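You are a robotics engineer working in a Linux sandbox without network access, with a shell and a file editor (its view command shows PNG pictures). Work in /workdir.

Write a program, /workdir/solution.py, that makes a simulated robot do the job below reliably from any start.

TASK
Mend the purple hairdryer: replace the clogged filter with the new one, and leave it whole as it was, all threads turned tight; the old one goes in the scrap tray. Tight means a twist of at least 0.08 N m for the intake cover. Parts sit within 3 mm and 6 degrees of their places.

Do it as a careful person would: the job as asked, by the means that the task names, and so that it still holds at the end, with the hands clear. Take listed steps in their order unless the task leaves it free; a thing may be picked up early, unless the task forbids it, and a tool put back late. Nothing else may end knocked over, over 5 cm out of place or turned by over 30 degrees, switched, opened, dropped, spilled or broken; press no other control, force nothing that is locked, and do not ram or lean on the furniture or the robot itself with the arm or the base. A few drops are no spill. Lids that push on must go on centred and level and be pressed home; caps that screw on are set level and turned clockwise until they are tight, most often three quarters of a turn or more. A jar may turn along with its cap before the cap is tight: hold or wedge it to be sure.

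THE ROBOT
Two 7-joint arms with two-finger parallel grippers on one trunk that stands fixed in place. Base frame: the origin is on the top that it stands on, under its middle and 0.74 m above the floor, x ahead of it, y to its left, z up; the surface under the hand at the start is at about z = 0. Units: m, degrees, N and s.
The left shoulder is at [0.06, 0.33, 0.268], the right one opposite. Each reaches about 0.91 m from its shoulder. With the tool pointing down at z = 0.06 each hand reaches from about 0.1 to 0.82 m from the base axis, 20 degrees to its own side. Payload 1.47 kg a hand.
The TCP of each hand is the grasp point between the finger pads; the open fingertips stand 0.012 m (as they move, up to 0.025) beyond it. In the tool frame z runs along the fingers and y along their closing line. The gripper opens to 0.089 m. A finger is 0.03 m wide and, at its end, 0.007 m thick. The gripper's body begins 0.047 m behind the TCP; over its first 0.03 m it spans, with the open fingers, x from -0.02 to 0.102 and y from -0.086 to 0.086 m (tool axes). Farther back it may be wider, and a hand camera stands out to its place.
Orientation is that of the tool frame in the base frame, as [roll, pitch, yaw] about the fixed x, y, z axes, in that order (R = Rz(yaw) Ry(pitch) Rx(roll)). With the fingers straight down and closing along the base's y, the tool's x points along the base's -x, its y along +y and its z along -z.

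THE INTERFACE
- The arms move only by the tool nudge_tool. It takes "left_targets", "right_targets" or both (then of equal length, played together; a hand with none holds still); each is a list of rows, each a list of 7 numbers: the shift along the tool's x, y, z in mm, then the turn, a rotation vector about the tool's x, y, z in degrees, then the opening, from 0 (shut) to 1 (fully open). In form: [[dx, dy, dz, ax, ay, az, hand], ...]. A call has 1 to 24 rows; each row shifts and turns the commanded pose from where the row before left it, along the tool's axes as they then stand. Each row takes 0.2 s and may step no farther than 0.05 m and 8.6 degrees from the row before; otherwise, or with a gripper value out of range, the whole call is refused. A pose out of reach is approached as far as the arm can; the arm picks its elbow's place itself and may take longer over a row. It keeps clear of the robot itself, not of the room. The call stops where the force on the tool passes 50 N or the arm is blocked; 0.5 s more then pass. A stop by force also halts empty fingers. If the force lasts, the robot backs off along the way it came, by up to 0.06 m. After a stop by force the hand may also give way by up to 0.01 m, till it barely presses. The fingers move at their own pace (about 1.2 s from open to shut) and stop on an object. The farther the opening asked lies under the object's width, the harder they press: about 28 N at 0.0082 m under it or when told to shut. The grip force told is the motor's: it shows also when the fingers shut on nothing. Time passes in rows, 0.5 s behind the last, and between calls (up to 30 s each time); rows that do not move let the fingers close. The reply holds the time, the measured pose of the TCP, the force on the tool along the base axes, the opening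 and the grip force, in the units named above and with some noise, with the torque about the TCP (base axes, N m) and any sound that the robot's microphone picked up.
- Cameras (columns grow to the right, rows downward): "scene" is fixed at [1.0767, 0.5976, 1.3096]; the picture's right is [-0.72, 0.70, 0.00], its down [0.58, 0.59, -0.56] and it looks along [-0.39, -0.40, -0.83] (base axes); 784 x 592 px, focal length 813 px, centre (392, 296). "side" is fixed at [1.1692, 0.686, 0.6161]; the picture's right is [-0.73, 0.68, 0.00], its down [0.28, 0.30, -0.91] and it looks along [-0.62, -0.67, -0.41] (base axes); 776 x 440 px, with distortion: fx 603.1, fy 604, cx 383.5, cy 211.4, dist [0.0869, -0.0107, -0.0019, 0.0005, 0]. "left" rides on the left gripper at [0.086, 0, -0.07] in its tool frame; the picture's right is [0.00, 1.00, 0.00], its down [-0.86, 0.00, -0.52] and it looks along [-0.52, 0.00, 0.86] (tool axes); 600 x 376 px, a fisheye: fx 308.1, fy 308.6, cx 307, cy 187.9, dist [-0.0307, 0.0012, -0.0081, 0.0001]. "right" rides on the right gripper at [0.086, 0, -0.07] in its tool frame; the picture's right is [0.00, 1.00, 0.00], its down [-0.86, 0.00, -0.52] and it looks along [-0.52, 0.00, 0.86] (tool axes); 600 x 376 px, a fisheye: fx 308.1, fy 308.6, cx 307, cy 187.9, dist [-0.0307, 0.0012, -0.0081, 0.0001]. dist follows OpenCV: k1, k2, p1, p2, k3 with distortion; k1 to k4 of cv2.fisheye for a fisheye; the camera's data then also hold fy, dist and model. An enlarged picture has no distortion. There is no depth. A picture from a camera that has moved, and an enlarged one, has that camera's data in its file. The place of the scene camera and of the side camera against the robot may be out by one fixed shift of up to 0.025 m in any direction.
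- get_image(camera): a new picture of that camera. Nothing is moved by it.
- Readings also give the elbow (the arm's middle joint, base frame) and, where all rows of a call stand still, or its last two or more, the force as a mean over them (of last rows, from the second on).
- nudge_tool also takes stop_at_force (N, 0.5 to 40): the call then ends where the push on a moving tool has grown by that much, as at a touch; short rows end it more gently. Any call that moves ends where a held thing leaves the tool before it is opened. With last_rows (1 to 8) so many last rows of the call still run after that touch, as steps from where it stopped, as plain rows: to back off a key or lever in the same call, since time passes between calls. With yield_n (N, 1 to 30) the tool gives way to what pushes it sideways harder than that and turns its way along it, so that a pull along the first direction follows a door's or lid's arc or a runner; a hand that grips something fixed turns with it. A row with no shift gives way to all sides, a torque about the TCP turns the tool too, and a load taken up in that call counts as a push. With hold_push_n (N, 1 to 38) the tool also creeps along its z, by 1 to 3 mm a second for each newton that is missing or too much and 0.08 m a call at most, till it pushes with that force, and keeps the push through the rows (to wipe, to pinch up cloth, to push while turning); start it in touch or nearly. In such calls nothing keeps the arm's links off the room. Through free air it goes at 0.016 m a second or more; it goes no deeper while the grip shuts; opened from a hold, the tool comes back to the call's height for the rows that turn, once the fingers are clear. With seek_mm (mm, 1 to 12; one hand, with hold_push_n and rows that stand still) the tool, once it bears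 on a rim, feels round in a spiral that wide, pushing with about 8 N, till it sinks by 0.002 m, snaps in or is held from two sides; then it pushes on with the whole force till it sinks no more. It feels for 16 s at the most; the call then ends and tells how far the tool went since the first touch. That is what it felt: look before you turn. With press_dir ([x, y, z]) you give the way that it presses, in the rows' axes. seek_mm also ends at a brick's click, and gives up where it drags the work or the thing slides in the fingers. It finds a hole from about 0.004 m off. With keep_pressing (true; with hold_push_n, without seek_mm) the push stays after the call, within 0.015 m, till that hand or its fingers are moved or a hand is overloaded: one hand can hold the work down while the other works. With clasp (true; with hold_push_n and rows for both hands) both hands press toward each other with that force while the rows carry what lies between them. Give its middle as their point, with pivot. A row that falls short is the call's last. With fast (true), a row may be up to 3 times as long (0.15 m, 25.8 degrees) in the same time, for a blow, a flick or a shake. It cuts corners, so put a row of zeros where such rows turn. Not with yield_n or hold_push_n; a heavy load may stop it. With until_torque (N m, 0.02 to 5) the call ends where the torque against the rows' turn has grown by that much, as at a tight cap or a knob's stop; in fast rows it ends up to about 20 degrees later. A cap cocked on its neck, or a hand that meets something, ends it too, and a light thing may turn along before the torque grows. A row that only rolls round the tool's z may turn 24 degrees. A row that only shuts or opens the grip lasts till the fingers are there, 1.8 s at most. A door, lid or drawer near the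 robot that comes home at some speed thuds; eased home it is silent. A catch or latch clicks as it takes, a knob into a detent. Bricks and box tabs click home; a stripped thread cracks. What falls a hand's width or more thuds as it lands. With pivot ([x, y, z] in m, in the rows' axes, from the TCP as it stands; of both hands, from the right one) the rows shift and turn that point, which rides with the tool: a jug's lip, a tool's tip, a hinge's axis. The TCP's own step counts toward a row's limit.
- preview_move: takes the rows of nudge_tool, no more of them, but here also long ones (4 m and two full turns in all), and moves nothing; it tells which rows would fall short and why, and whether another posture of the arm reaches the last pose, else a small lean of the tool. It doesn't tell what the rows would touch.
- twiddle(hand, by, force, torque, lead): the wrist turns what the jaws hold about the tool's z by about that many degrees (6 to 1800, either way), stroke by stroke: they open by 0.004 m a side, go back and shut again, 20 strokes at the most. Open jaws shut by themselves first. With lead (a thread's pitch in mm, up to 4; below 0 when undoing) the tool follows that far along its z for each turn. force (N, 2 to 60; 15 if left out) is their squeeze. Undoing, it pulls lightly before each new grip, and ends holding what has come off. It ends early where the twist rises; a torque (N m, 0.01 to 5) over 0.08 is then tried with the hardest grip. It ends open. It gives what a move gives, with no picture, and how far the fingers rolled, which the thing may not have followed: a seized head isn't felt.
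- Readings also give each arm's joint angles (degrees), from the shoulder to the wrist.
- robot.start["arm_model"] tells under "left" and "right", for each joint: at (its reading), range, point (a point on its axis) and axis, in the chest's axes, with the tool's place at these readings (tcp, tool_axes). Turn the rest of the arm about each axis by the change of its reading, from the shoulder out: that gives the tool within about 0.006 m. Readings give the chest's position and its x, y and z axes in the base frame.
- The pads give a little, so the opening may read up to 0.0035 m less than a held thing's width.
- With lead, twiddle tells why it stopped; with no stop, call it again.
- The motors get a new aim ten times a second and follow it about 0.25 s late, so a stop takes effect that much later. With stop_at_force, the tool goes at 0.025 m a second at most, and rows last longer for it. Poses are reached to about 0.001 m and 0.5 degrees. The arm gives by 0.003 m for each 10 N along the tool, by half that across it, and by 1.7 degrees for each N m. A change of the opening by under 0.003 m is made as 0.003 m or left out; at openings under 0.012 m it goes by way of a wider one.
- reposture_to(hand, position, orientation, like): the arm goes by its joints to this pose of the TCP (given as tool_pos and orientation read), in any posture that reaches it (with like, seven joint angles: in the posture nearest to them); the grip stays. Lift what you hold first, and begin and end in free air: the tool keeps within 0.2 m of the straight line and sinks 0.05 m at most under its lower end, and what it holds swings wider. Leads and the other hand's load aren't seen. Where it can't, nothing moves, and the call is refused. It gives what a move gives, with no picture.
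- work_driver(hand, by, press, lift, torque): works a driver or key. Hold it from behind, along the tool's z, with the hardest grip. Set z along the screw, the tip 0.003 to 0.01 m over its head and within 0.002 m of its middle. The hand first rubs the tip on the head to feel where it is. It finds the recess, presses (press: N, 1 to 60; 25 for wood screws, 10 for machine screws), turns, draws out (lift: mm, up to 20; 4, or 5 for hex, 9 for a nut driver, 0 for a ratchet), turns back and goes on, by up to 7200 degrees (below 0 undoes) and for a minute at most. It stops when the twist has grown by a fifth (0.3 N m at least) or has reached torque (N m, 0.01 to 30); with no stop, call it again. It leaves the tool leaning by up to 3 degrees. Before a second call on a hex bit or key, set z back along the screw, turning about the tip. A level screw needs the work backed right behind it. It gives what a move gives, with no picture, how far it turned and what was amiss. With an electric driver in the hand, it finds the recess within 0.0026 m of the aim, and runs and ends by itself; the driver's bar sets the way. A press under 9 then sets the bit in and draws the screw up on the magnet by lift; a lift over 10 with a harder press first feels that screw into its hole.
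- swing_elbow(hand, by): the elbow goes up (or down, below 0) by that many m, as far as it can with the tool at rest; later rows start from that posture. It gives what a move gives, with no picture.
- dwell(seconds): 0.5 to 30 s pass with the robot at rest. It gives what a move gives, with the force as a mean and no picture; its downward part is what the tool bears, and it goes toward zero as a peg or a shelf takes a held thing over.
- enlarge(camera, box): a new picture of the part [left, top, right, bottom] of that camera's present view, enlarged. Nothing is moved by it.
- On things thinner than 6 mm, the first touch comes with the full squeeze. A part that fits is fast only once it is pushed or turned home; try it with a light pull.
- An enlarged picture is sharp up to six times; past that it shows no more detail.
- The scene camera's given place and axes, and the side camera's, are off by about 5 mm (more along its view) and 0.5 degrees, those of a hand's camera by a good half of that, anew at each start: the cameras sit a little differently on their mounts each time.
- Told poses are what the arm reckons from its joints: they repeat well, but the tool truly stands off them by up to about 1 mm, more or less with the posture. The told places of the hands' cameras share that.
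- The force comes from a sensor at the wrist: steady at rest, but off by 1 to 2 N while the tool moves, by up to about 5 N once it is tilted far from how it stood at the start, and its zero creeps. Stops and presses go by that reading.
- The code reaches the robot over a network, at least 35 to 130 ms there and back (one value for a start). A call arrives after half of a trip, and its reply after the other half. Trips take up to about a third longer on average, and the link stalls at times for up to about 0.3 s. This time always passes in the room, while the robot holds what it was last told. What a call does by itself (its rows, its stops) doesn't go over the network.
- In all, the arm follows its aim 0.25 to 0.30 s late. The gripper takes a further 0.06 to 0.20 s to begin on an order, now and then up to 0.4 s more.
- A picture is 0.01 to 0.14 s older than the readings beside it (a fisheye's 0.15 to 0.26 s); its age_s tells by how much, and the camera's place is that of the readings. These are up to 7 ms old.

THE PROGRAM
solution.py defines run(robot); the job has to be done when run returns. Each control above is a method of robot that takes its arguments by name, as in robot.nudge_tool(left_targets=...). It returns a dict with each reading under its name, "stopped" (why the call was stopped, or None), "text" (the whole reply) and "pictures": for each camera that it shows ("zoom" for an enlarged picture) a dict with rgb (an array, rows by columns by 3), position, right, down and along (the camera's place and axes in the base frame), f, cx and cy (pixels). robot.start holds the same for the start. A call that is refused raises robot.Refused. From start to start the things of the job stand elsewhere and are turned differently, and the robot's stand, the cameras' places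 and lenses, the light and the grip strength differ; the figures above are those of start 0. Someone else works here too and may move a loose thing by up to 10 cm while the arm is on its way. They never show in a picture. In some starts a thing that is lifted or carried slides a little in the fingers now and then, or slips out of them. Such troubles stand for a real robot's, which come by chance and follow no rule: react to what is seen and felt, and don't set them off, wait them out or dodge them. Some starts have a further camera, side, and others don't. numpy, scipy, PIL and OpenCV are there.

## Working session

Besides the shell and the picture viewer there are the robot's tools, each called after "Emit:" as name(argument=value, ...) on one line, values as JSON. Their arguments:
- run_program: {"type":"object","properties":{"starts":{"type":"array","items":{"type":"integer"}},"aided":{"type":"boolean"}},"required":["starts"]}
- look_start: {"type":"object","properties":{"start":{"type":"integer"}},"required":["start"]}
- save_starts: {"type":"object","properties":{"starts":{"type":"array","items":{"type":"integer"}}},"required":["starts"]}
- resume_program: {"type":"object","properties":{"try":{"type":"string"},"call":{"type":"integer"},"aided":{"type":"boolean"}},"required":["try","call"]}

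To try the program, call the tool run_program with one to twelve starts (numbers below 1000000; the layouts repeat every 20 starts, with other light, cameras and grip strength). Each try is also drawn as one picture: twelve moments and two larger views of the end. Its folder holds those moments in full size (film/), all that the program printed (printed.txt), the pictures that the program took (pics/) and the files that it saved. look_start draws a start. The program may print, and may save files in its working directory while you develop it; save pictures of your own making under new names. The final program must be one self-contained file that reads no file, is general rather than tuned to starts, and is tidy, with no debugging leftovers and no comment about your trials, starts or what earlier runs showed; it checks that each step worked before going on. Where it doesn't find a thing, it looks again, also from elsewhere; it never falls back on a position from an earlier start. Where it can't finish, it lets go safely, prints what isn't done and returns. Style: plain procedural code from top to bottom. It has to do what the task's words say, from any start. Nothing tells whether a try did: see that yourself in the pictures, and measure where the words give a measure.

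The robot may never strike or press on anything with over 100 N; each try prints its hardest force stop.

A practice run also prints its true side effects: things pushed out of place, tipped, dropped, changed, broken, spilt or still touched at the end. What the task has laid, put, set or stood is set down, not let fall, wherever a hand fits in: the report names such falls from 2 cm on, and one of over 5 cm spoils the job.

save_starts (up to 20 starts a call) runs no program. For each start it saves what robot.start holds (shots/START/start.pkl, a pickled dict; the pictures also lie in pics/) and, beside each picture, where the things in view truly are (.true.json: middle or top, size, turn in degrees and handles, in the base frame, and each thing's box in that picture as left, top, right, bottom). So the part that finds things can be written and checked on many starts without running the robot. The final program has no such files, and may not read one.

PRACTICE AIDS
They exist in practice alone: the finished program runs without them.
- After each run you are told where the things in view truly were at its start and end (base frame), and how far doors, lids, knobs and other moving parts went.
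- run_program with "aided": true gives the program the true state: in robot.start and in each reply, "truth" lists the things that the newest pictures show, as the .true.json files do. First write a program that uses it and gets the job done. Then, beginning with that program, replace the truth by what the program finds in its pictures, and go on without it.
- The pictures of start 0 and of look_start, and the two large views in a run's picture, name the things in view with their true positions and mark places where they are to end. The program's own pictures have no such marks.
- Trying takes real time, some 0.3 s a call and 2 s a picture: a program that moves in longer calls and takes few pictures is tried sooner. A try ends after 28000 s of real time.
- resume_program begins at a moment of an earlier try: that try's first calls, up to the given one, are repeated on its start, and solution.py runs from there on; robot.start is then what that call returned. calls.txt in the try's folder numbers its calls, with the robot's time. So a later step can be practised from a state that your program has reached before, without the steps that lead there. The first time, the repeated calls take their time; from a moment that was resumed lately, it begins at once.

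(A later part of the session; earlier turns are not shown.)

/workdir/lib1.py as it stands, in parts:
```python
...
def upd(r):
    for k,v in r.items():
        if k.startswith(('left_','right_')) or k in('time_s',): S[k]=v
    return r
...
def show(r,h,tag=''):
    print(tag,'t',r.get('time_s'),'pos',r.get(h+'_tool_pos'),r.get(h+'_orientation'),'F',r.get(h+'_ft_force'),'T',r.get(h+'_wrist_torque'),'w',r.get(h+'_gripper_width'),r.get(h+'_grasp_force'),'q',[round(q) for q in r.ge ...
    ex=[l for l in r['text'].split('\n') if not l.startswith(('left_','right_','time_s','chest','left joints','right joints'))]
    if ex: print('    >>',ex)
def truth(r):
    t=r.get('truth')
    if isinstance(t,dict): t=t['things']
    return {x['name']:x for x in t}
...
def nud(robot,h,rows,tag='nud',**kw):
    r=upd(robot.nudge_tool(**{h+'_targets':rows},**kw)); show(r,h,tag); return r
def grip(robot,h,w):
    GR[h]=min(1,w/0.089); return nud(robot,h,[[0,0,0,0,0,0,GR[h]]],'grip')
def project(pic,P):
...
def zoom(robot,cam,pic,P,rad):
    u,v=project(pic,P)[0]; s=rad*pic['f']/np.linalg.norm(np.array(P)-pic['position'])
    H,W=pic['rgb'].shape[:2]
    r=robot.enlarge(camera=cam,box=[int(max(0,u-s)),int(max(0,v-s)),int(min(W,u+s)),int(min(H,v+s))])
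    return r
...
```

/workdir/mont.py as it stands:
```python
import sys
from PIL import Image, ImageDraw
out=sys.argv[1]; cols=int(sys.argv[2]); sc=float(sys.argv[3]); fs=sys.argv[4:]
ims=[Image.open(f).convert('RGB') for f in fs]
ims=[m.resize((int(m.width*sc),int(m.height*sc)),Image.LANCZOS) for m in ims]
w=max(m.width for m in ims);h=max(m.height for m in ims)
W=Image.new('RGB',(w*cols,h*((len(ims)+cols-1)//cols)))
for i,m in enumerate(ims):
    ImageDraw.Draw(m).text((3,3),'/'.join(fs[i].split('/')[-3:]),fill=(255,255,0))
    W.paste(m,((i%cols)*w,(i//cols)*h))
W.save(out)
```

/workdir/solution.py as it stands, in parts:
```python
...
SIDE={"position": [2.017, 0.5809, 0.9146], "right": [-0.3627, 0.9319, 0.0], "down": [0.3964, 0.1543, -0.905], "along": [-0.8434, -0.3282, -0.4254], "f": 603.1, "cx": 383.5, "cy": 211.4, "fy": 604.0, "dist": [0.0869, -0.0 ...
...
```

Emit:
resume_program(try="runs/007_start5", call=44, aided=true)

```text
start 5: the program ran to its end; ended at 188 s after 76 calls; force stops 0; side effects: dr cover is still touched; picture: runs/008_start5/film.png
truly, at the start (base frame, m): new filter middle [0.694, 0.079, 0.021], turned 180.0 degrees; intake cover middle [0.553, 0.064, 0.173], turned 180.0 degrees; scrap top [0.158, 0.095, 0.004], turned 144.0 degrees; purple hairdryer middle [0.492, 0.064, 0.093], turned 180.0 degrees; dryer holder middle [0.509, 0.064, 0.07], turned 180.0 degrees; scrap tray middle [0.158, 0.095, 0.012], turned 144.0 degrees
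truly, at the end (base frame, m): new filter middle [0.696, 0.079, 0.021], turned 156.0 degrees; lint screen middle [0.344, -0.01, 0.014], turned 90.0 degrees; intake cover middle [0.553, 0.064, 0.177], turned 0.0 degrees; clogged filter middle [0.158, 0.094, 0.017], turned -174.0 degrees; scrap top [0.158, 0.095, 0.004], turned 144.0 degrees; purple hairdryer middle [0.491, 0.064, 0.093], turned 180.0 degrees; dryer holder middle [0.509, 0.064, 0.07], turned 180.0 degrees; dryer service board middle [0.584, -0.031, 0.004], turned 180.0 degrees; scrap tray middle [0.158, 0.095, 0.012], turned 144.0 degrees
[0.008, 0.02]
      T intake cover [0.5, -0.089, 0.024] [0.057, 0.057, 0.032] -90.0 0 [0.008, 0.041]
      T clogged filter [0.158, 0.094, 0.017] [0.039, 0.039, 0.026] -174.0 0 [0.004, 0.03]
      T purple hairdryer [0.491, 0.064, 0.093] [0.196, 0.072, 0.15] -179.0 0 [0.017, 0.168]
go t 173.5 pos [0.5, -0.0905, 0.2509] [-179.9, 0.2, -90.1] F [-0.3, 0.3, 0.3] T [-0.06, -0.04, -0.01] w 0.0584 0.0 q [39, 28, 7, 76, -4, 76, -44]
go t 174.9 pos [0.5004, -0.089, 0.1009] [179.7, -0.2, -90.0] F [0.0, 0.0, 0.6] T [-0.02, -0.01, -0.01] w 0.0752 0.1 q [40, 34, 5, 91, -3, 55, -45]
go t 176.3 pos [0.4999, -0.0888, 0.0363] [-179.9, 0.2, -90.0] F [-0.1, 0.3, 0.5] T [-0.05, -0.02, 0.0] w 0.0752 0.0 q [40, 40, 4, 93, -4, 47, -44]
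grip t 177.7 pos [0.4998, -0.0888, 0.036] [-179.9, 0.2, -90.0] F [-0.1, 0.2, 0.6] T [-0.03, -0.02, 0.0] w 0.0568 17.5 q [40, 40, 4, 93, -4, 47, -44]
go t 179.7 pos [0.4996, -0.0882, 0.2507] [-179.8, 0.0, -90.0] F [0.0, 0.5, 0.3] T [-0.08, -0.01, 0.0] w 0.0568 18.1 q [39, 27, 7, 77, -3, 76, -45]
go t 182.8 pos [0.5513, 0.0646, 0.2487] [179.8, 0.1, 0.1] F [0.0, 0.3, 0.1] T [-0.05, -0.02, 0.0] w 0.0568 17.8 q [35, 17, -8, 92, 3, 71, 27]
go t 183.8 pos [0.5523, 0.0638, 0.2175] [-179.8, -0.1, 0.0] F [0.0, 0.3, 0.1] T [-0.06, -0.01, 0.0] w 0.0568 18.2 q [35, 18, -8, 96, 2, 66, 27]
      T new filter [0.696, 0.079, 0.021] [0.039, 0.039, 0.026] 156.0 0 [0.008, 0.034]
      T lint screen [0.344, -0.01, 0.014] [0.046, 0.046, 0.012] 90.0 0 [0.008, 0.02]
      T intake cover [0.553, 0.064, 0.206] [0.057, 0.057, 0.032] 0.0 0 [0.189, 0.222]
      T clogged filter [0.158, 0.094, 0.017] [0.039, 0.039, 0.026] -174.0 0 [0.004, 0.03]
      T purple hairdryer [0.491, 0.064, 0.093] [0.196, 0.072, 0.15] -179.0 0 [0.017, 0.168]
go t 187.6 pos [0.5528, 0.0638, 0.1891] [179.9, 0.3, 0.1] F [-0.2, 0.1, 0.6] T [-0.05, -0.04, 0.01] w 0.0568 18.1 q [38, 19, -11, 99, 4, 62, 26]
    >> ["stopped in row 16 (left hand): the force on the tool changed by as much as was asked; the commanded pose now lies on the row's line, as far along as the tool got"]
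      T new filter [0.696, 0.079, 0.021] [0.039, 0.039, 0.026] 156.0 0 [0.008, 0.034]
      T lint screen [0.344, -0.01, 0.014] [0.046, 0.046, 0.012] 90.0 0 [0.008, 0.02]
      T intake cover [0.553, 0.064, 0.177] [0.057, 0.057, 0.032] 0.0 0 [0.161, 0.194]
      T clogged filter [0.158, 0.094, 0.017] [0.039, 0.039, 0.026] -174.0 0 [0.004, 0.03]
      T purple hairdryer [0.491, 0.064, 0.093] [0.196, 0.072, 0.15] 180.0 0 [0.017, 0.168]
```

```bash
cd /workdir; cut -c1-170 runs/008_start5/printed.txt | grep -v "  T " ;  python3 mont.py m.png 5 0.6 $(ls runs/008_start5/pics/*zoom.png)
```

```text
go t 104.0 pos [0.3894, -0.0895, 0.2503] [180.0, 0.2, -90.3] F [0.1, 0.3, 0.1] T [-0.05, 0.01, 0.0] w 0.0456 18.2 q [51, 12, 1, 99, 0, 70, -38]
go t 105.9 pos [0.3899, -0.0912, 0.0397] [-179.9, 0.1, -90.2] F [-0.1, 0.2, 0.4] T [-0.04, -0.04, -0.01] w 0.0456 18.1 q [52, 28, 0, 113, 0, 39, -38]
go t 107.8 pos [0.3899, -0.0902, 0.0322] [179.6, -0.1, -90.1] F [0.0, 0.3, 0.3] T [-0.04, -0.01, 0.0] w 0.0456 18.3 q [52, 28, 0, 113, 1, 38, -39]
    >> ["stopped in row 7 (left hand): the force on the tool changed by as much as was asked; the commanded pose now lies on the row's line, as far along as the tool got"
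grip t 109.0 pos [0.3898, -0.0902, 0.0321] [179.6, -0.1, -90.1] F [0.2, 0.2, 0.3] T [-0.03, 0.02, 0.0] w 0.058 0.2 q [52, 28, 0, 113, 1, 38, -39]
go t 110.0 pos [0.3888, -0.0893, 0.0895] [-179.8, -0.2, -90.2] F [-0.1, 0.2, -0.1] T [-0.04, -0.01, -0.01] w 0.058 0.1 q [52, 22, 0, 113, 0, 45, -38]
go t 111.8 pos [0.3904, -0.09, 0.2508] [179.9, 0.2, -90.2] F [-0.2, 0.2, -0.5] T [-0.04, -0.03, 0.0] w 0.058 0.0 q [50, 12, 2, 98, 0, 70, -38]
go t 114.8 pos [0.5526, 0.0635, 0.2496] [180.0, 0.2, 0.2] F [-0.1, -0.1, 0.4] T [0.0, -0.01, -0.01] w 0.058 0.0 q [43, 18, -17, 92, 6, 72, 25]
go t 116.8 pos [0.5522, 0.064, 0.1949] [-180.0, -0.4, 0.1] F [-0.1, 0.1, 0.2] T [-0.03, -0.01, 0.0] w 0.052 0.2 q [43, 19, -16, 99, 6, 62, 25]
grip t 118.2 pos [0.5522, 0.064, 0.1949] [-180.0, -0.5, 0.1] F [-0.2, 0.0, 0.5] T [-0.01, -0.03, 0.0] w 0.0392 17.5 q [43, 19, -16, 99, 6, 62, 25]
go t 119.3 pos [0.552, 0.064, 0.1995] [-179.9, 0.3, 0.1] F [-0.1, 0.1, 0.0] T [-0.04, -0.01, -0.01] w 0.0392 17.1 q [42, 19, -16, 98, 6, 64, 25]
go t 120.3 pos [0.552, 0.0639, 0.2106] [179.7, 0.0, 0.1] F [-0.2, 0.3, -0.1] T [-0.05, -0.03, -0.01] w 0.0392 17.4 q [42, 18, -16, 97, 6, 65, 25]
go t 122.4 pos [0.5514, 0.0639, 0.2499] [-179.6, -0.1, 0.1] F [-0.2, 0.2, -0.1] T [-0.04, -0.03, -0.01] w 0.0392 18.1 q [42, 17, -16, 92, 4, 72, 26]
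go t 125.1 pos [0.1582, 0.0951, 0.25] [179.7, 0.0, 0.1] F [0.1, 0.1, 0.2] T [-0.02, 0.01, -0.01] w 0.0392 17.3 q [59, -46, 6, 151, 5, 75, 62]
go t 126.9 pos [0.1588, 0.0951, 0.0549] [-179.9, 0.1, 0.1] F [-0.2, 0.2, -0.1] T [-0.04, -0.02, 0.0] w 0.0392 17.0 q [58, -22, 12, 172, 9, 30, 61]
go t 129.2 pos [0.1581, 0.0944, 0.0425] [-179.9, 0.1, 0.1] F [0.1, 0.0, 0.6] T [-0.04, -0.01, -0.01] w 0.0392 17.1 q [58, -18, 12, 172, 9, 26, 62]
    >> ["stopped in row 9 (left hand): the force on the tool changed by as much as was asked; the commanded pose now lies on the row's line, as far along as the tool got"
grip t 130.4 pos [0.1581, 0.0944, 0.0424] [-179.9, 0.1, 0.1] F [0.1, 0.1, 0.2] T [-0.02, 0.02, -0.01] w 0.05 0.0 q [58, -18, 12, 172, 9, 26, 62]
go t 131.4 pos [0.1576, 0.0956, 0.1204] [179.5, -0.3, 0.1] F [0.1, 0.3, 0.1] T [-0.04, 0.01, -0.01] w 0.05 0.1 q [58, -37, 11, 168, 9, 49, 61]
go t 133.0 pos [0.1586, 0.0947, 0.2498] [179.9, 0.1, 0.2] F [0.0, 0.1, 0.4] T [-0.02, -0.01, -0.01] w 0.05 0.2 q [57, -46, 8, 150, 6, 75, 61]
go t 135.8 pos [0.552, 0.0629, 0.249] [-179.5, 0.0, 0.1] F [-0.3, 0.3, 0.2] T [-0.05, -0.05, -0.01] w 0.05 0.0 q [39, 17, -12, 92, 3, 72, 26]
go t 137.6 pos [0.6926, 0.0779, 0.249] [179.9, 0.2, -0.3] F [-0.1, 0.1, -0.1] T [-0.02, -0.02, -0.01] w 0.05 0.1 q [26, 55, -13, 32, 11, 94, 18]
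go t 139.2 pos [0.695, 0.0794, 0.1014] [-179.7, -0.1, 0.2] F [-0.3, 0.0, 0.1] T [-0.01, -0.03, -0.01] w 0.05 0.1 q [29, 52, -13, 62, 11, 67, 17]
go t 140.6 pos [0.695, 0.0791, 0.0475] [179.5, -0.1, 0.2] F [0.0, 0.1, 0.4] T [-0.03, -0.01, -0.01] w 0.06 0.1 q [28, 55, -12, 65, 12, 61, 16]
grip t 141.8 pos [0.6944, 0.0787, 0.0472] [179.6, 0.0, 0.2] F [-0.3, 0.1, 0.5] T [-0.03, -0.03, -0.01] w 0.0392 18.0 q [28, 55, -12, 65, 12, 61, 16]
go t 143.2 pos [0.6939, 0.0786, 0.1606] [-179.8, -0.1, -0.2] F [0.0, 0.2, 0.3] T [-0.04, 0.0, -0.01] w 0.0352 0.2 q [28, 49, -12, 56, 9, 75, 18]
    >> ['stopped in row 4 (left hand): the held thing left the tool; the commanded pose is now the measured one']
go t 144.9 pos [0.5514, 0.064, 0.2501] [-179.8, -0.1, -0.2] F [-0.2, 0.1, 0.7] T [-0.02, -0.03, -0.02] w 0.0352 0.1 q [39, 17, -12, 92, 4, 71, 26]
go t 145.9 pos [0.5528, 0.0639, 0.2159] [179.8, 0.2, -0.2] F [-0.1, -0.3, 0.2] T [0.04, -0.01, 0.01] w 0.0352 0.0 q [39, 18, -12, 96, 4, 66, 25]
go t 149.4 pos [0.5517, 0.0635, 0.1927] [-179.9, -0.2, -0.2] F [0.1, 0.0, 0.9] T [-0.05, -0.02, 0.0] w 0.0352 0.2 q [39, 19, -12, 99, 4, 62, 26]
    >> ["stopped in row 14 (left hand): the force on the tool changed by as much as was asked; the commanded pose now lies on the row's line, as far along as the tool got
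grip t 150.7 pos [0.5516, 0.0636, 0.1927] [-179.9, -0.2, -0.2] F [-0.1, 0.2, 0.4] T [-0.03, -0.02, -0.01] w 0.0524 0.0 q [39, 19, -12, 99, 4, 62, 26]
go t 151.7 pos [0.5516, 0.0643, 0.2496] [179.8, 0.3, -0.2] F [0.0, 0.0, 0.2] T [0.0, 0.0, -0.01] w 0.0524 0.1 q [38, 17, -12, 92, 4, 71, 26]
go t 154.9 pos [0.3901, -0.0903, 0.2492] [-179.6, 0.2, -90.1] F [-0.1, 0.3, 0.3] T [-0.04, -0.02, -0.01] w 0.0524 0.1 q [46, 12, 7, 99, -2, 69, -37]
go t 156.3 pos [0.39, -0.0897, 0.0905] [-180.0, -0.2, -90.0] F [0.0, 0.3, 0.6] T [-0.05, -0.01, 0.0] w 0.0604 0.1 q [47, 22, 5, 112, -2, 46, -37]
go t 157.7 pos [0.3836, -0.0798, 0.0326] [179.8, 0.1, -90.1] F [0.0, 0.0, 0.4] T [0.0, -0.01, 0.0] w 0.0604 0.1 q [47, 27, 5, 116, -3, 37, -36]
grip t 158.9 pos [0.3835, -0.0797, 0.0326] [179.8, 0.1, -90.1] F [0.0, 0.1, 0.4] T [-0.02, 0.0, -0.01] w 0.0432 0.0 q [47, 27, 5, 116, -3, 37, -36]
go t 160.7 pos [0.3835, -0.0798, 0.2493] [179.9, 0.0, -90.0] F [-0.2, 0.2, -0.1] T [-0.03, -0.03, 0.0] w 0.0432 0.1 q [45, 9, 7, 102, -1, 69, -38]
go t 163.8 pos [0.5527, 0.0639, 0.2511] [-179.9, 0.0, 0.0] F [-0.5, 0.1, 0.2] T [-0.02, -0.07, 0.0] w 0.0432 0.0 q [38, 17, -12, 92, 4, 72, 26]
go t 164.6 pos [0.5524, 0.0637, 0.2134] [-180.0, 0.0, 0.0] F [-0.2, 0.0, 0.3] T [-0.02, -0.04, 0.0] w 0.0432 0.1 q [38, 18, -11, 96, 4, 66, 26]
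go t 168.0 pos [0.5526, 0.0636, 0.1918] [-179.9, 0.0, 0.0] F [-0.6, 0.2, 1.1] T [-0.02, -0.01, 0.02] w 0.0432 0.2 q [38, 19, -11, 98, 4, 63, 26]
    >> ["stopped in row 12 (left hand): the force on the tool changed by as much as was asked; the commanded pose now lies on the row's line, as far along as the tool got
grip t 169.3 pos [0.5525, 0.0635, 0.1917] [-179.9, 0.0, 0.0] F [-0.2, 0.3, 0.5] T [-0.05, -0.03, 0.0] w 0.0584 0.1 q [38, 19, -11, 99, 4, 63, 26]
go t 170.3 pos [0.5513, 0.065, 0.2492] [179.7, -0.1, 0.0] F [-0.3, 0.3, -0.1] T [-0.06, -0.05, 0.0] w 0.0584 0.1 q [37, 16, -11, 93, 3, 71, 26]
go t 173.5 pos [0.5, -0.0905, 0.2509] [-179.9, 0.2, -90.1] F [-0.3, 0.3, 0.3] T [-0.06, -0.04, -0.01] w 0.0584 0.0 q [39, 28, 7, 76, -4, 76, -44]
go t 174.9 pos [0.5004, -0.089, 0.1009] [179.7, -0.2, -90.0] F [0.0, 0.0, 0.6] T [-0.02, -0.01, -0.01] w 0.0752 0.1 q [40, 34, 5, 91, -3, 55, -45]
go t 176.3 pos [0.4999, -0.0888, 0.0363] [-179.9, 0.2, -90.0] F [-0.1, 0.3, 0.5] T [-0.05, -0.02, 0.0] w 0.0752 0.0 q [40, 40, 4, 93, -4, 47, -44]
grip t 177.7 pos [0.4998, -0.0888, 0.036] [-179.9, 0.2, -90.0] F [-0.1, 0.2, 0.6] T [-0.03, -0.02, 0.0] w 0.0568 17.5 q [40, 40, 4, 93, -4, 47, -44]
go t 179.7 pos [0.4996, -0.0882, 0.2507] [-179.8, 0.0, -90.0] F [0.0, 0.5, 0.3] T [-0.08, -0.01, 0.0] w 0.0568 18.1 q [39, 27, 7, 77, -3, 76, -45]
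go t 182.8 pos [0.5513, 0.0646, 0.2487] [179.8, 0.1, 0.1] F [0.0, 0.3, 0.1] T [-0.05, -0.02, 0.0] w 0.0568 17.8 q [35, 17, -8, 92, 3, 71, 27]
go t 183.8 pos [0.5523, 0.0638, 0.2175] [-179.8, -0.1, 0.0] F [0.0, 0.3, 0.1] T [-0.06, -0.01, 0.0] w 0.0568 18.2 q [35, 18, -8, 96, 2, 66, 27]
go t 187.6 pos [0.5528, 0.0638, 0.1891] [179.9, 0.3, 0.1] F [-0.2, 0.1, 0.6] T [-0.05, -0.04, 0.01] w 0.0568 18.1 q [38, 19, -11, 99, 4, 62, 26]
    >> ["stopped in row 16 (left hand): the force on the tool changed by as much as was asked; the commanded pose now lies on the row's line, as far along as the tool got
```

View /workdir/m.png

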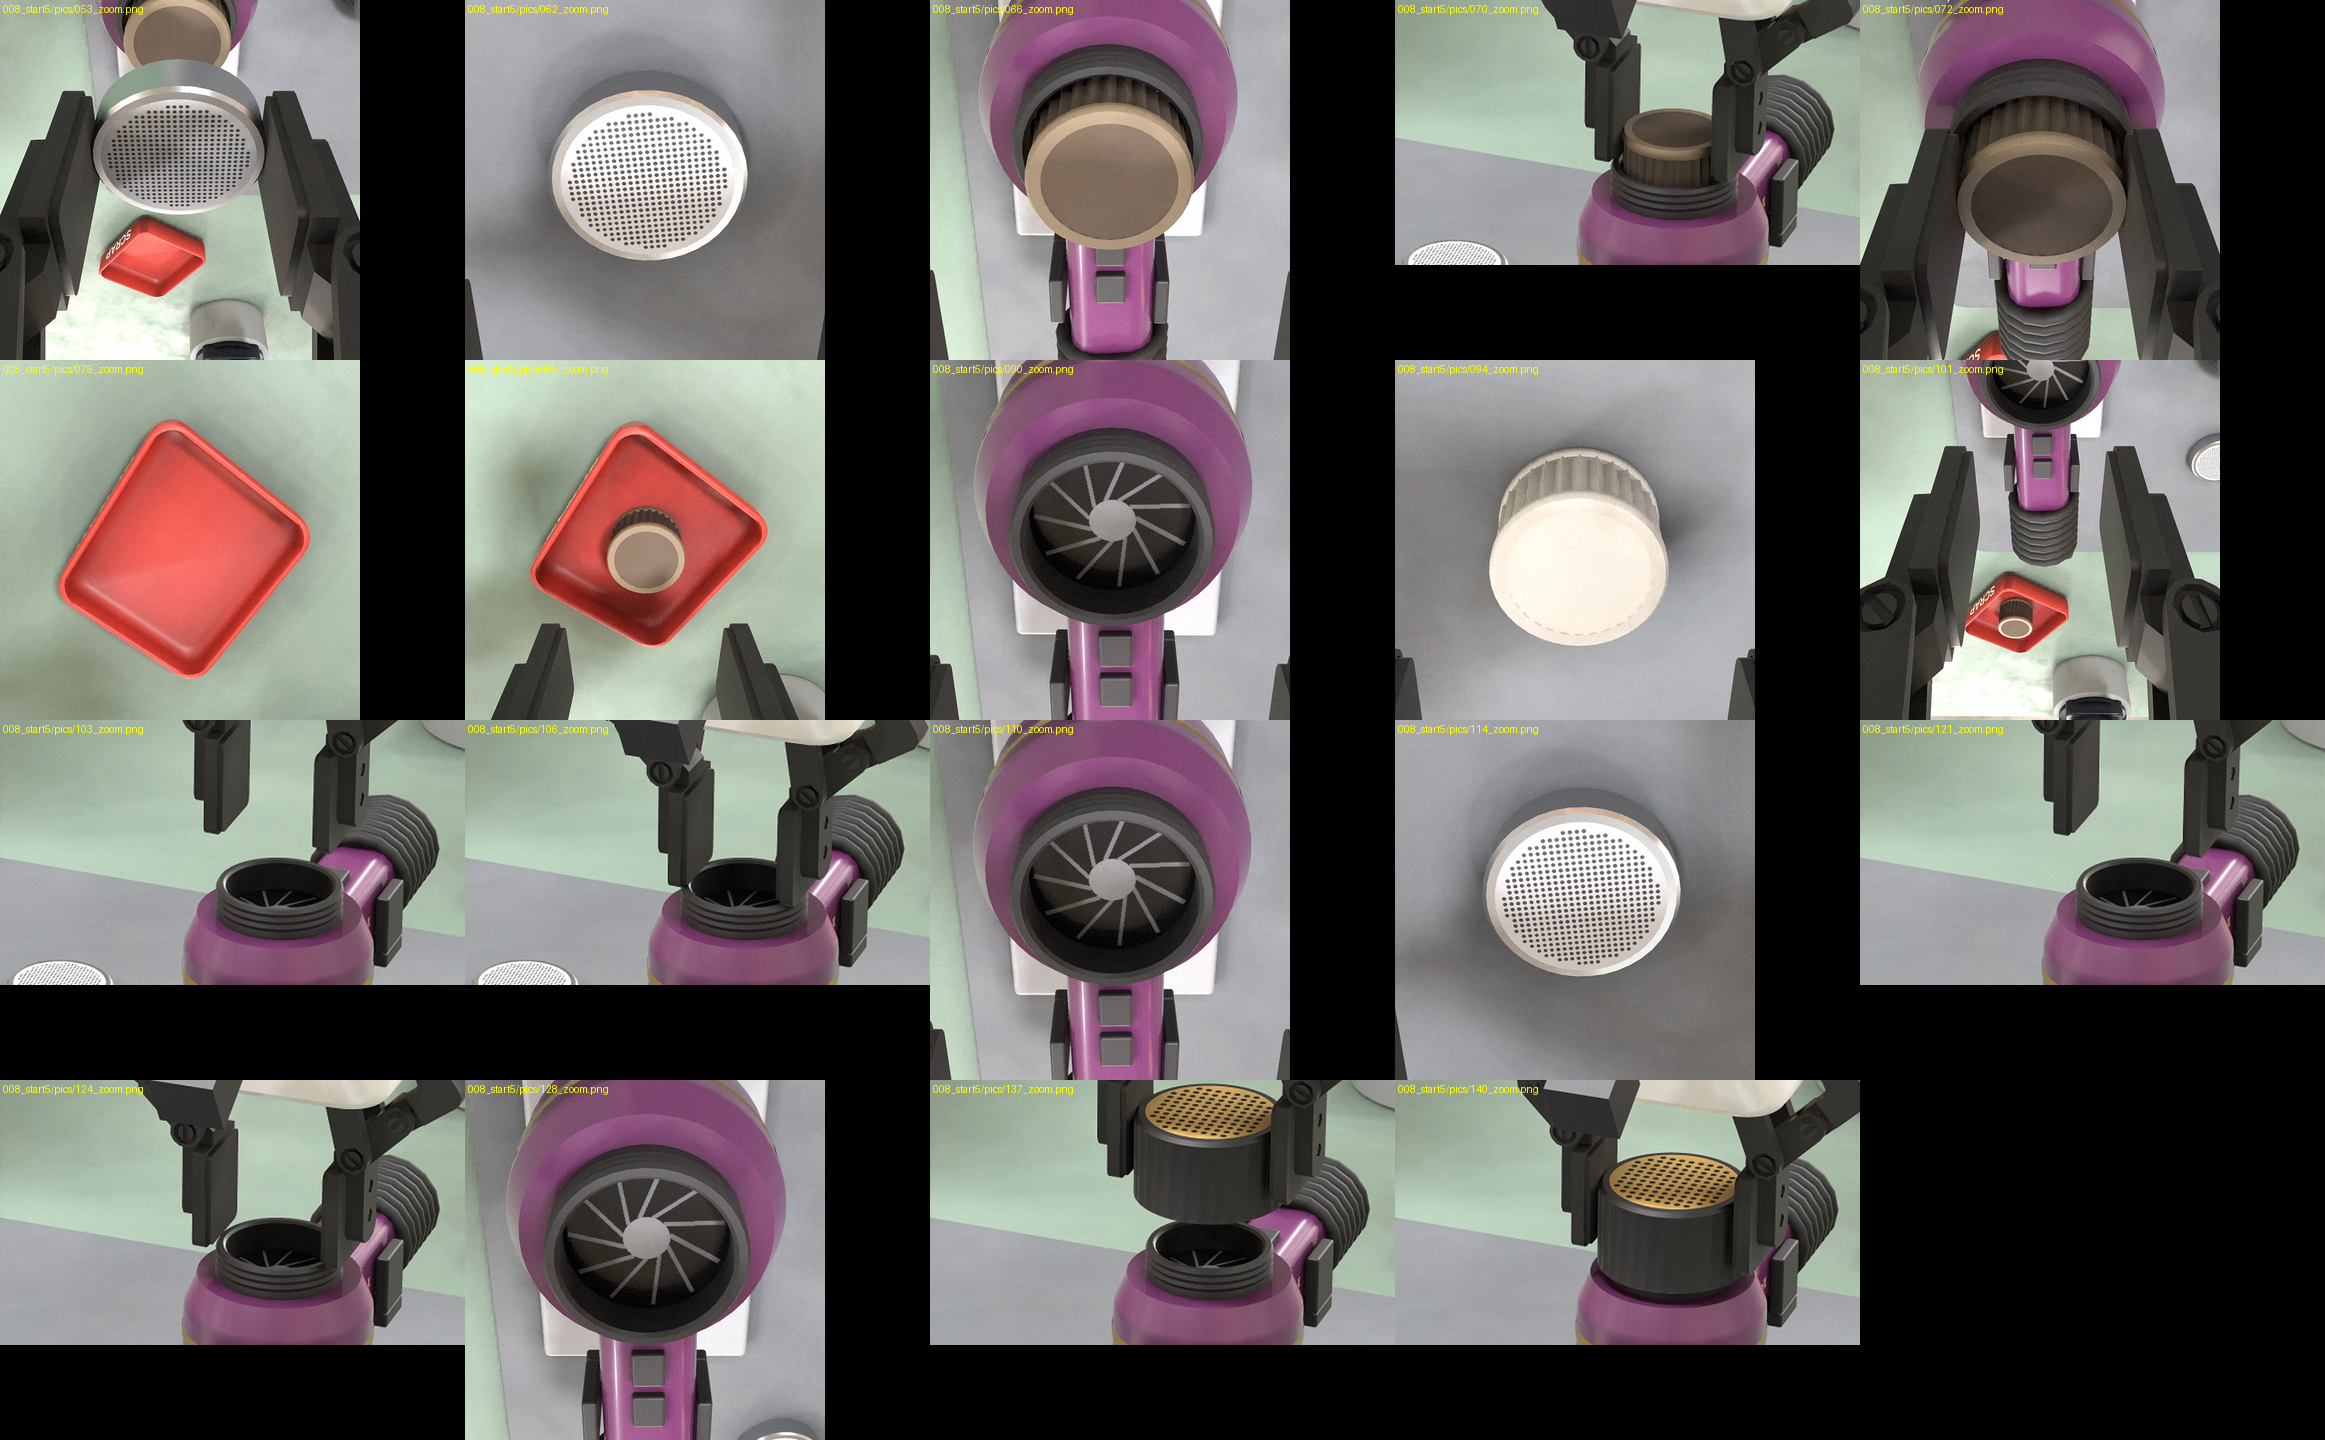

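```bash
cd /workdir; ls runs; grep -n "T lint\|^go t 15\|^grip t 15" runs/008_start5/printed.txt | cut -c1-110 | sed -n 8,24p; tail -3 runs/008_start5/calls.txt; cat > body.py <<'E'
def run(robot):
    upd(robot.start); h='left'
    side={k:np.array(v) for k,v in SIDE.items()}; side['rgb']=np.zeros((440,776))
    c=np.array([0.5523,0.0638,0.17]); GR[h]=0.053/0.089
    def sd(P): r=zoom(robot,'side',side,P,0.05); t=truth(r); print('   ',t.get('intake cover'),'\n   ',t.get('purple hairdryer'),'\n   ',t.get('dryer holder'))
    r=upd(robot.twiddle(hand=h,by=1080,lead=2,force=15,torque=0.13)); show(r,h,'tw'); sd(c)
    grip(robot,h,0.048)
    for k in range(5):
        nud(robot,h,[[0,0,0,0,0,1.5,GR[h]]]*1+[[0,0,0,0,0,0,GR[h]]]*4)
    sd(c)
    for k in range(3):
        nud(robot,h,[[0,0,0,0,0,3,GR[h]]]*1+[[0,0,0,0,0,0,GR[h]]]*4)
    sd(c)
E
(cat lib1.py;  echo "SIDE=$(cat runs/003_start5/pics/000_side.json)"; cat body.py) > solution.py
```

```text
002_start5
003_start5
004_start5
005_start5
006_start5
007_start5
008_start5
67:      T lint screen [0.39, -0.09, 0.014] [0.046, 0.046, 0.012] 96.0 0 [0.008, 0.02]
73:      T lint screen [0.39, -0.09, 0.014] [0.046, 0.046, 0.012] 96.0 0 [0.008, 0.02]
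80:      T lint screen [0.39, -0.09, 0.014] [0.046, 0.046, 0.012] 96.0 0 [0.008, 0.02]
84:grip t 150.7 pos [0.5516, 0.0636, 0.1927] [-179.9, -0.2, -0.2] F [-0.1, 0.2, 0.4] T [-0.03, -0.02, -0.01] w
85:go t 151.7 pos [0.5516, 0.0643, 0.2496] [179.8, 0.3, -0.2] F [0.0, 0.0, 0.2] T [0.0, 0.0, -0.01] w 0.0524 0
87:      T lint screen [0.39, -0.09, 0.014] [0.046, 0.046, 0.012] 96.0 0 [0.008, 0.02]
91:go t 154.9 pos [0.3901, -0.0903, 0.2492] [-179.6, 0.2, -90.1] F [-0.1, 0.3, 0.3] T [-0.04, -0.02, -0.01] w 
92:go t 156.3 pos [0.39, -0.0897, 0.0905] [-180.0, -0.2, -90.0] F [0.0, 0.3, 0.6] T [-0.05, -0.01, 0.0] w 0.06
94:      T lint screen [0.384, -0.08, 0.014] [0.046, 0.046, 0.012] 95.0 0 [0.008, 0.02]
98:go t 157.7 pos [0.3836, -0.0798, 0.0326] [179.8, 0.1, -90.1] F [0.0, 0.0, 0.4] T [0.0, -0.01, 0.0] w 0.0604
99:grip t 158.9 pos [0.3835, -0.0797, 0.0326] [179.8, 0.1, -90.1] F [0.0, 0.1, 0.4] T [-0.02, 0.0, -0.01] w 0.
104:      T lint screen [0.344, -0.01, 0.014] [0.046, 0.046, 0.012] 90.0 0 [0.008, 0.02]
111:      T lint screen [0.344, -0.01, 0.014] [0.046, 0.046, 0.012] 90.0 0 [0.008, 0.02]
118:      T lint screen [0.344, -0.01, 0.014] [0.046, 0.046, 0.012] 90.0 0 [0.008, 0.02]
130:      T lint screen [0.344, -0.01, 0.014] [0.046, 0.046, 0.012] 90.0 0 [0.008, 0.02]
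137:      T lint screen [0.344, -0.01, 0.014] [0.046, 0.046, 0.012] 90.0 0 [0.008, 0.02]
118 183.8 s enlarge
119 187.6 s nudge_tool
120 187.7 s enlarge
```

Emit:
resume_program(try="runs/008_start5", call=120, aided=true)

```text
start 5: the program ran to its end; ended at 208 s after 13 calls; force stops 0; side effects: none; picture: runs/009_start5/film.png
truly, at the start (base frame, m): new filter middle [0.694, 0.079, 0.021], turned 180.0 degrees; intake cover middle [0.553, 0.064, 0.173], turned 180.0 degrees; scrap top [0.158, 0.095, 0.004], turned 144.0 degrees; purple hairdryer middle [0.492, 0.064, 0.093], turned 180.0 degrees; dryer holder middle [0.509, 0.064, 0.07], turned 180.0 degrees; scrap tray middle [0.158, 0.095, 0.012], turned 144.0 degrees
truly, at the end (base frame, m): new filter middle [0.553, 0.065, 0.169], turned -178.0 degrees; lint screen middle [0.39, -0.09, 0.014], turned 91.0 degrees; intake cover middle [0.59, -0.113, 0.024], turned -89.0 degrees; clogged filter middle [0.159, 0.095, 0.017], turned -174.0 degrees; scrap top [0.158, 0.095, 0.004], turned 144.0 degrees; purple hairdryer middle [0.491, 0.064, 0.093], turned -179.0 degrees; dryer holder middle [0.509, 0.064, 0.07], turned 180.0 degrees; dryer service board middle [0.584, -0.031, 0.004], turned 180.0 degrees
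op_z': [0.008, 0.041]} 
    {'name': 'purple hairdryer', 'centre': [0.491, 0.064, 0.093], 'size': [0.196, 0.072, 0.15], 'yaw': -179.0, 'tilt': 0, 'foot_top_z': [0.017, 0.168]} 
    {'name': 'dryer holder', 'centre': [0.509, 0.064, 0.07], 'size': [0.19, 0.1, 0.124], 'yaw': 180.0, 'tilt': 0, 'foot_top_z': [0.008, 0.133]}
grip t 195.1 pos [0.5523, 0.0633, 0.2615] [179.9, 0.1, 0.4] F [0.0, 0.2, 0.4] T [-0.03, -0.01, 0.0] w 0.048 0.1 q [42, 17, -16, 90, 5, 73, 26]
nud t 196.7 pos [0.5523, 0.0633, 0.2615] [179.9, 0.1, -1.4] F [0.1, 0.2, 0.3] T [-0.03, 0.01, 0.0] w 0.048 0.1 q [42, 17, -16, 90, 5, 73, 24]
nud t 198.3 pos [0.5524, 0.0633, 0.2615] [179.9, 0.1, -2.6] F [0.1, 0.3, 0.3] T [-0.05, 0.0, 0.0] w 0.048 0.1 q [42, 17, -16, 90, 5, 73, 23]
nud t 199.9 pos [0.5523, 0.0633, 0.2614] [179.9, 0.1, -4.1] F [0.0, 0.3, 0.2] T [-0.05, -0.01, -0.01] w 0.048 0.1 q [41, 17, -15, 90, 5, 73, 21]
nud t 201.5 pos [0.5523, 0.0633, 0.2614] [179.9, 0.1, -5.6] F [0.0, 0.2, 0.3] T [-0.05, 0.0, -0.01] w 0.048 0.1 q [41, 17, -15, 90, 5, 73, 20]
nud t 203.1 pos [0.5523, 0.0633, 0.2614] [179.9, 0.1, -7.1] F [0.1, 0.2, 0.3] T [-0.04, 0.01, 0.0] w 0.048 0.0 q [41, 17, -15, 90, 5, 73, 18]
    {'name': 'intake cover', 'centre': [0.59, -0.113, 0.024], 'size': [0.057, 0.057, 0.032], 'yaw': -89.0, 'tilt': 0, 'foot_top_z': [0.008, 0.041]} 
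    {'name': 'purple hairdryer', 'centre': [0.491, 0.064, 0.093], 'size': [0.196, 0.072, 0.15], 'yaw': -179.0, 'tilt': 0, 'foot_top_z': [0.017, 0.168]} 
    {'name': 'dryer holder', 'centre': [0.509, 0.064, 0.07], 'size': [0.19, 0.1, 0.124], 'yaw': 180.0, 'tilt': 0, 'foot_top_z': [0.008, 0.133]}
nud t 204.8 pos [0.5523, 0.0632, 0.2614] [179.9, 0.1, -10.1] F [0.1, 0.3, 0.2] T [-0.05, 0.01, 0.0] w 0.048 0.1 q [41, 17, -15, 90, 5, 73, 15]
nud t 206.5 pos [0.5523, 0.0632, 0.2613] [179.9, 0.1, -13.0] F [-0.1, 0.2, 0.2] T [-0.04, -0.02, -0.01] w 0.048 0.0 q [40, 17, -14, 90, 4, 73, 12]
nud t 208.1 pos [0.5523, 0.0632, 0.2613] [179.9, 0.1, -16.2] F [0.0, 0.3, 0.4] T [-0.04, 0.0, 0.0] w 0.048 0.1 q [40, 17, -14, 90, 4, 73, 9]
    {'name': 'intake cover', 'centre': [0.59, -0.113, 0.024], 'size': [0.057, 0.057, 0.032], 'yaw': -89.0, 'tilt': 0, 'foot_top_z': [0.008, 0.041]} 
    {'name': 'purple hairdryer', 'centre': [0.491, 0.064, 0.093], 'size': [0.196, 0.072, 0.15], 'yaw': -179.0, 'tilt': 0, 'foot_top_z': [0.017, 0.168]} 
    {'name': 'dryer holder', 'centre': [0.509, 0.064, 0.07], 'size': [0.19, 0.1, 0.124], 'yaw': 180.0, 'tilt': 0, 'foot_top_z': [0.008, 0.133]}
```

```bash
cd /workdir; cat > vis0.py <<'E'
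import numpy as np, json, cv2
from lib1 import project
def load(f):
    p={k:(np.array(v) if isinstance(v,list) else v) for k,v in json.load(open(f[:-4]+'.json')).items()}
    p['rgb']=cv2.imread(f)[:,:,::-1].copy(); return p
def top(pic,c,half,res):
    g=np.arange(-half,half+res/2,res); X,Y=np.meshgrid(g,g)
    P=np.c_[c[0]+X.ravel(),c[1]+Y.ravel(),np.full(X.size,c[2])]
    uv=project(pic,P).astype(np.float32).reshape(*X.shape,2)
    return cv2.remap(pic['rgb'],uv[...,0],uv[...,1],cv2.INTER_LINEAR)
E
ls runs/007_start5/pics/*zoom.png | tr '\n' ' '; cat runs/007_start5/pics/0{04,05}_*.json; cat > t1.py <<'E'
from vis0 import *
import glob
from scipy.optimize import least_squares
from scipy.spatial.transform import Rotation as Rot
fs=sorted(glob.glob('runs/007_start5/pics/*zoom.png'))[:4]
pics=[load(f) for f in fs]
pts=[]
for p in pics:
    g=p['rgb'].astype(np.float32); m=((g[...,0]-g[...,2]>30)&(g[...,1]>g[...,2]+15)).astype(np.uint8)
    cs,_=cv2.findContours(m,cv2.RETR_EXTERNAL,cv2.CHAIN_APPROX_NONE); c=max(cs,key=cv2.contourArea)[:,0].astype(float)
    pts.append(c[::5]); print(p['rgb'].shape,p['f'],p['cx'],p['cy'],p['along'])
def res(x,off):
    out=[]
    for p,c in zip(pics,pts):
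        A=np.c_[p['right'],p['down'],p['along']]
        o=p['position']+A@x[:3]; A=A@Rot.from_rotvec(x[3:6]).as_matrix()
        d=np.c_[(c[:,0]+off-p['cx'])/p['f'],(c[:,1]+off-p['cy'])/p['f'],np.ones(len(c))]@A.T
        P=o+d*((0.1887-o[2])/d[:,2])[:,None]
        out.append(np.hypot(P[:,0]-x[6],P[:,1]-x[7])-x[8])
    return np.r_[np.concatenate(out)/0.0002,x[:3]/0.003,x[3:6]/0.006]
for off in (0,0.5):
    s=least_squares(res,[0,0,0,0,0,0,0.553,0.064,0.025],args=(off,),x_scale=0.001)
    print(s.x[:3]*1000,np.degrees(s.x[3:6]),s.x[6:]*1000,np.std(s.fun)*0.2)
np.save('cal5.npy',s.x)
E
python3 t1.py
```

```text
runs/007_start5/pics/006_zoom.png runs/007_start5/pics/009_zoom.png runs/007_start5/pics/013_zoom.png runs/007_start5/pics/016_zoom.png runs/007_start5/pics/023_zoom.png runs/007_start5/pics/033_zoom.png runs/007_start5/pics/038_zoom.png runs/007_start5/pics/040_zoom.png runs/007_start5/pics/042_zoom.png runs/007_start5/pics/044_zoom.png runs/007_start5/pics/050_zoom.png runs/007_start5/pics/052_zoom.png {"position": [0.5521, -0.0227, 0.3205], "right": [-1.0, 0.0046, 0.001], "down": [0.0045, 0.8561, 0.5169], "along": [0.0016, 0.5169, -0.8561], "f": 308.1, "cx": 307.0, "cy": 187.9, "fy": 308.6, "dist": [-0.0307, 0.0012, -0.0081, 0.0001], "model": "fisheye", "age_s": 0.2}(600, 600, 3) 1111.8 305.8 253.6 [ 0.0017  0.5169 -0.8561]
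(600, 600, 3) 1113.6 293.8 257.5 [-0.5145 -0.002  -0.8575]
(600, 600, 3) 1111.8 301.8 253.6 [ 0.0018 -0.517  -0.856 ]
(600, 600, 3) 1444.1 299.8 451.1 [-0.5156  0.001  -0.8569]
[ 1.0834 -1.4432  3.1101] [-0.1281 -0.375   0.9732] [552.5772  63.9895  24.3776] 0.11526820486202688
[ 1.0167 -1.4797  3.1723] [-0.1169 -0.3757  0.9712] [552.5774  63.9901  24.3701] 0.11586363706964938cat: 'runs/007_start5/pics/004_*.json': No such file or directory
```

```bash
cd /workdir; cat > t2.py <<'E'
from vis0 import *
from scipy.spatial.transform import Rotation as Rot
x=np.load('cal5.npy')
def cal(p):
    A=np.c_[p['right'],p['down'],p['along']]
    p['position']=p['position']+A@x[:3]; A=A@Rot.from_rotvec(x[3:6]).as_matrix()
    p['right'],p['down'],p['along']=A.T; return p
L=[('007_start5/pics/009_zoom',(0.5526,0.064,0.1887),(24.4,27,28.5)),('007_start5/pics/038_zoom',(0.5522,0.064,0.1843),(20,23)),('008_start5/pics/066_zoom',(0.5522,0.064,0.1822),(16,19.5)),
('008_start5/pics/090_zoom',(0.5522,0.064,0.168),(21.5,24.5)),('008_start5/pics/094_zoom',(0.694,0.079,0.034),(16,19.5)),('008_start5/pics/062_zoom',(0.39,-0.09,0.0203),(20,23))]
out=[]
for f,c,rs in L:
    im=top(cal(load('runs/'+f+'.png')),c,0.036,0.00012)
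    for r in rs:
        for a in np.arange(0,360,10): cv2.circle(im,(int(300+r/0.12*np.cos(np.radians(a))),int(300+r/0.12*np.sin(np.radians(a)))),1,(0,255,0),-1)
    out.append(im)
cv2.imwrite('m.png',np.vstack([np.hstack(out[:3]),np.hstack(out[3:])])[:,:,::-1])
E
python3 t2.py
```

```text
(no output)
```

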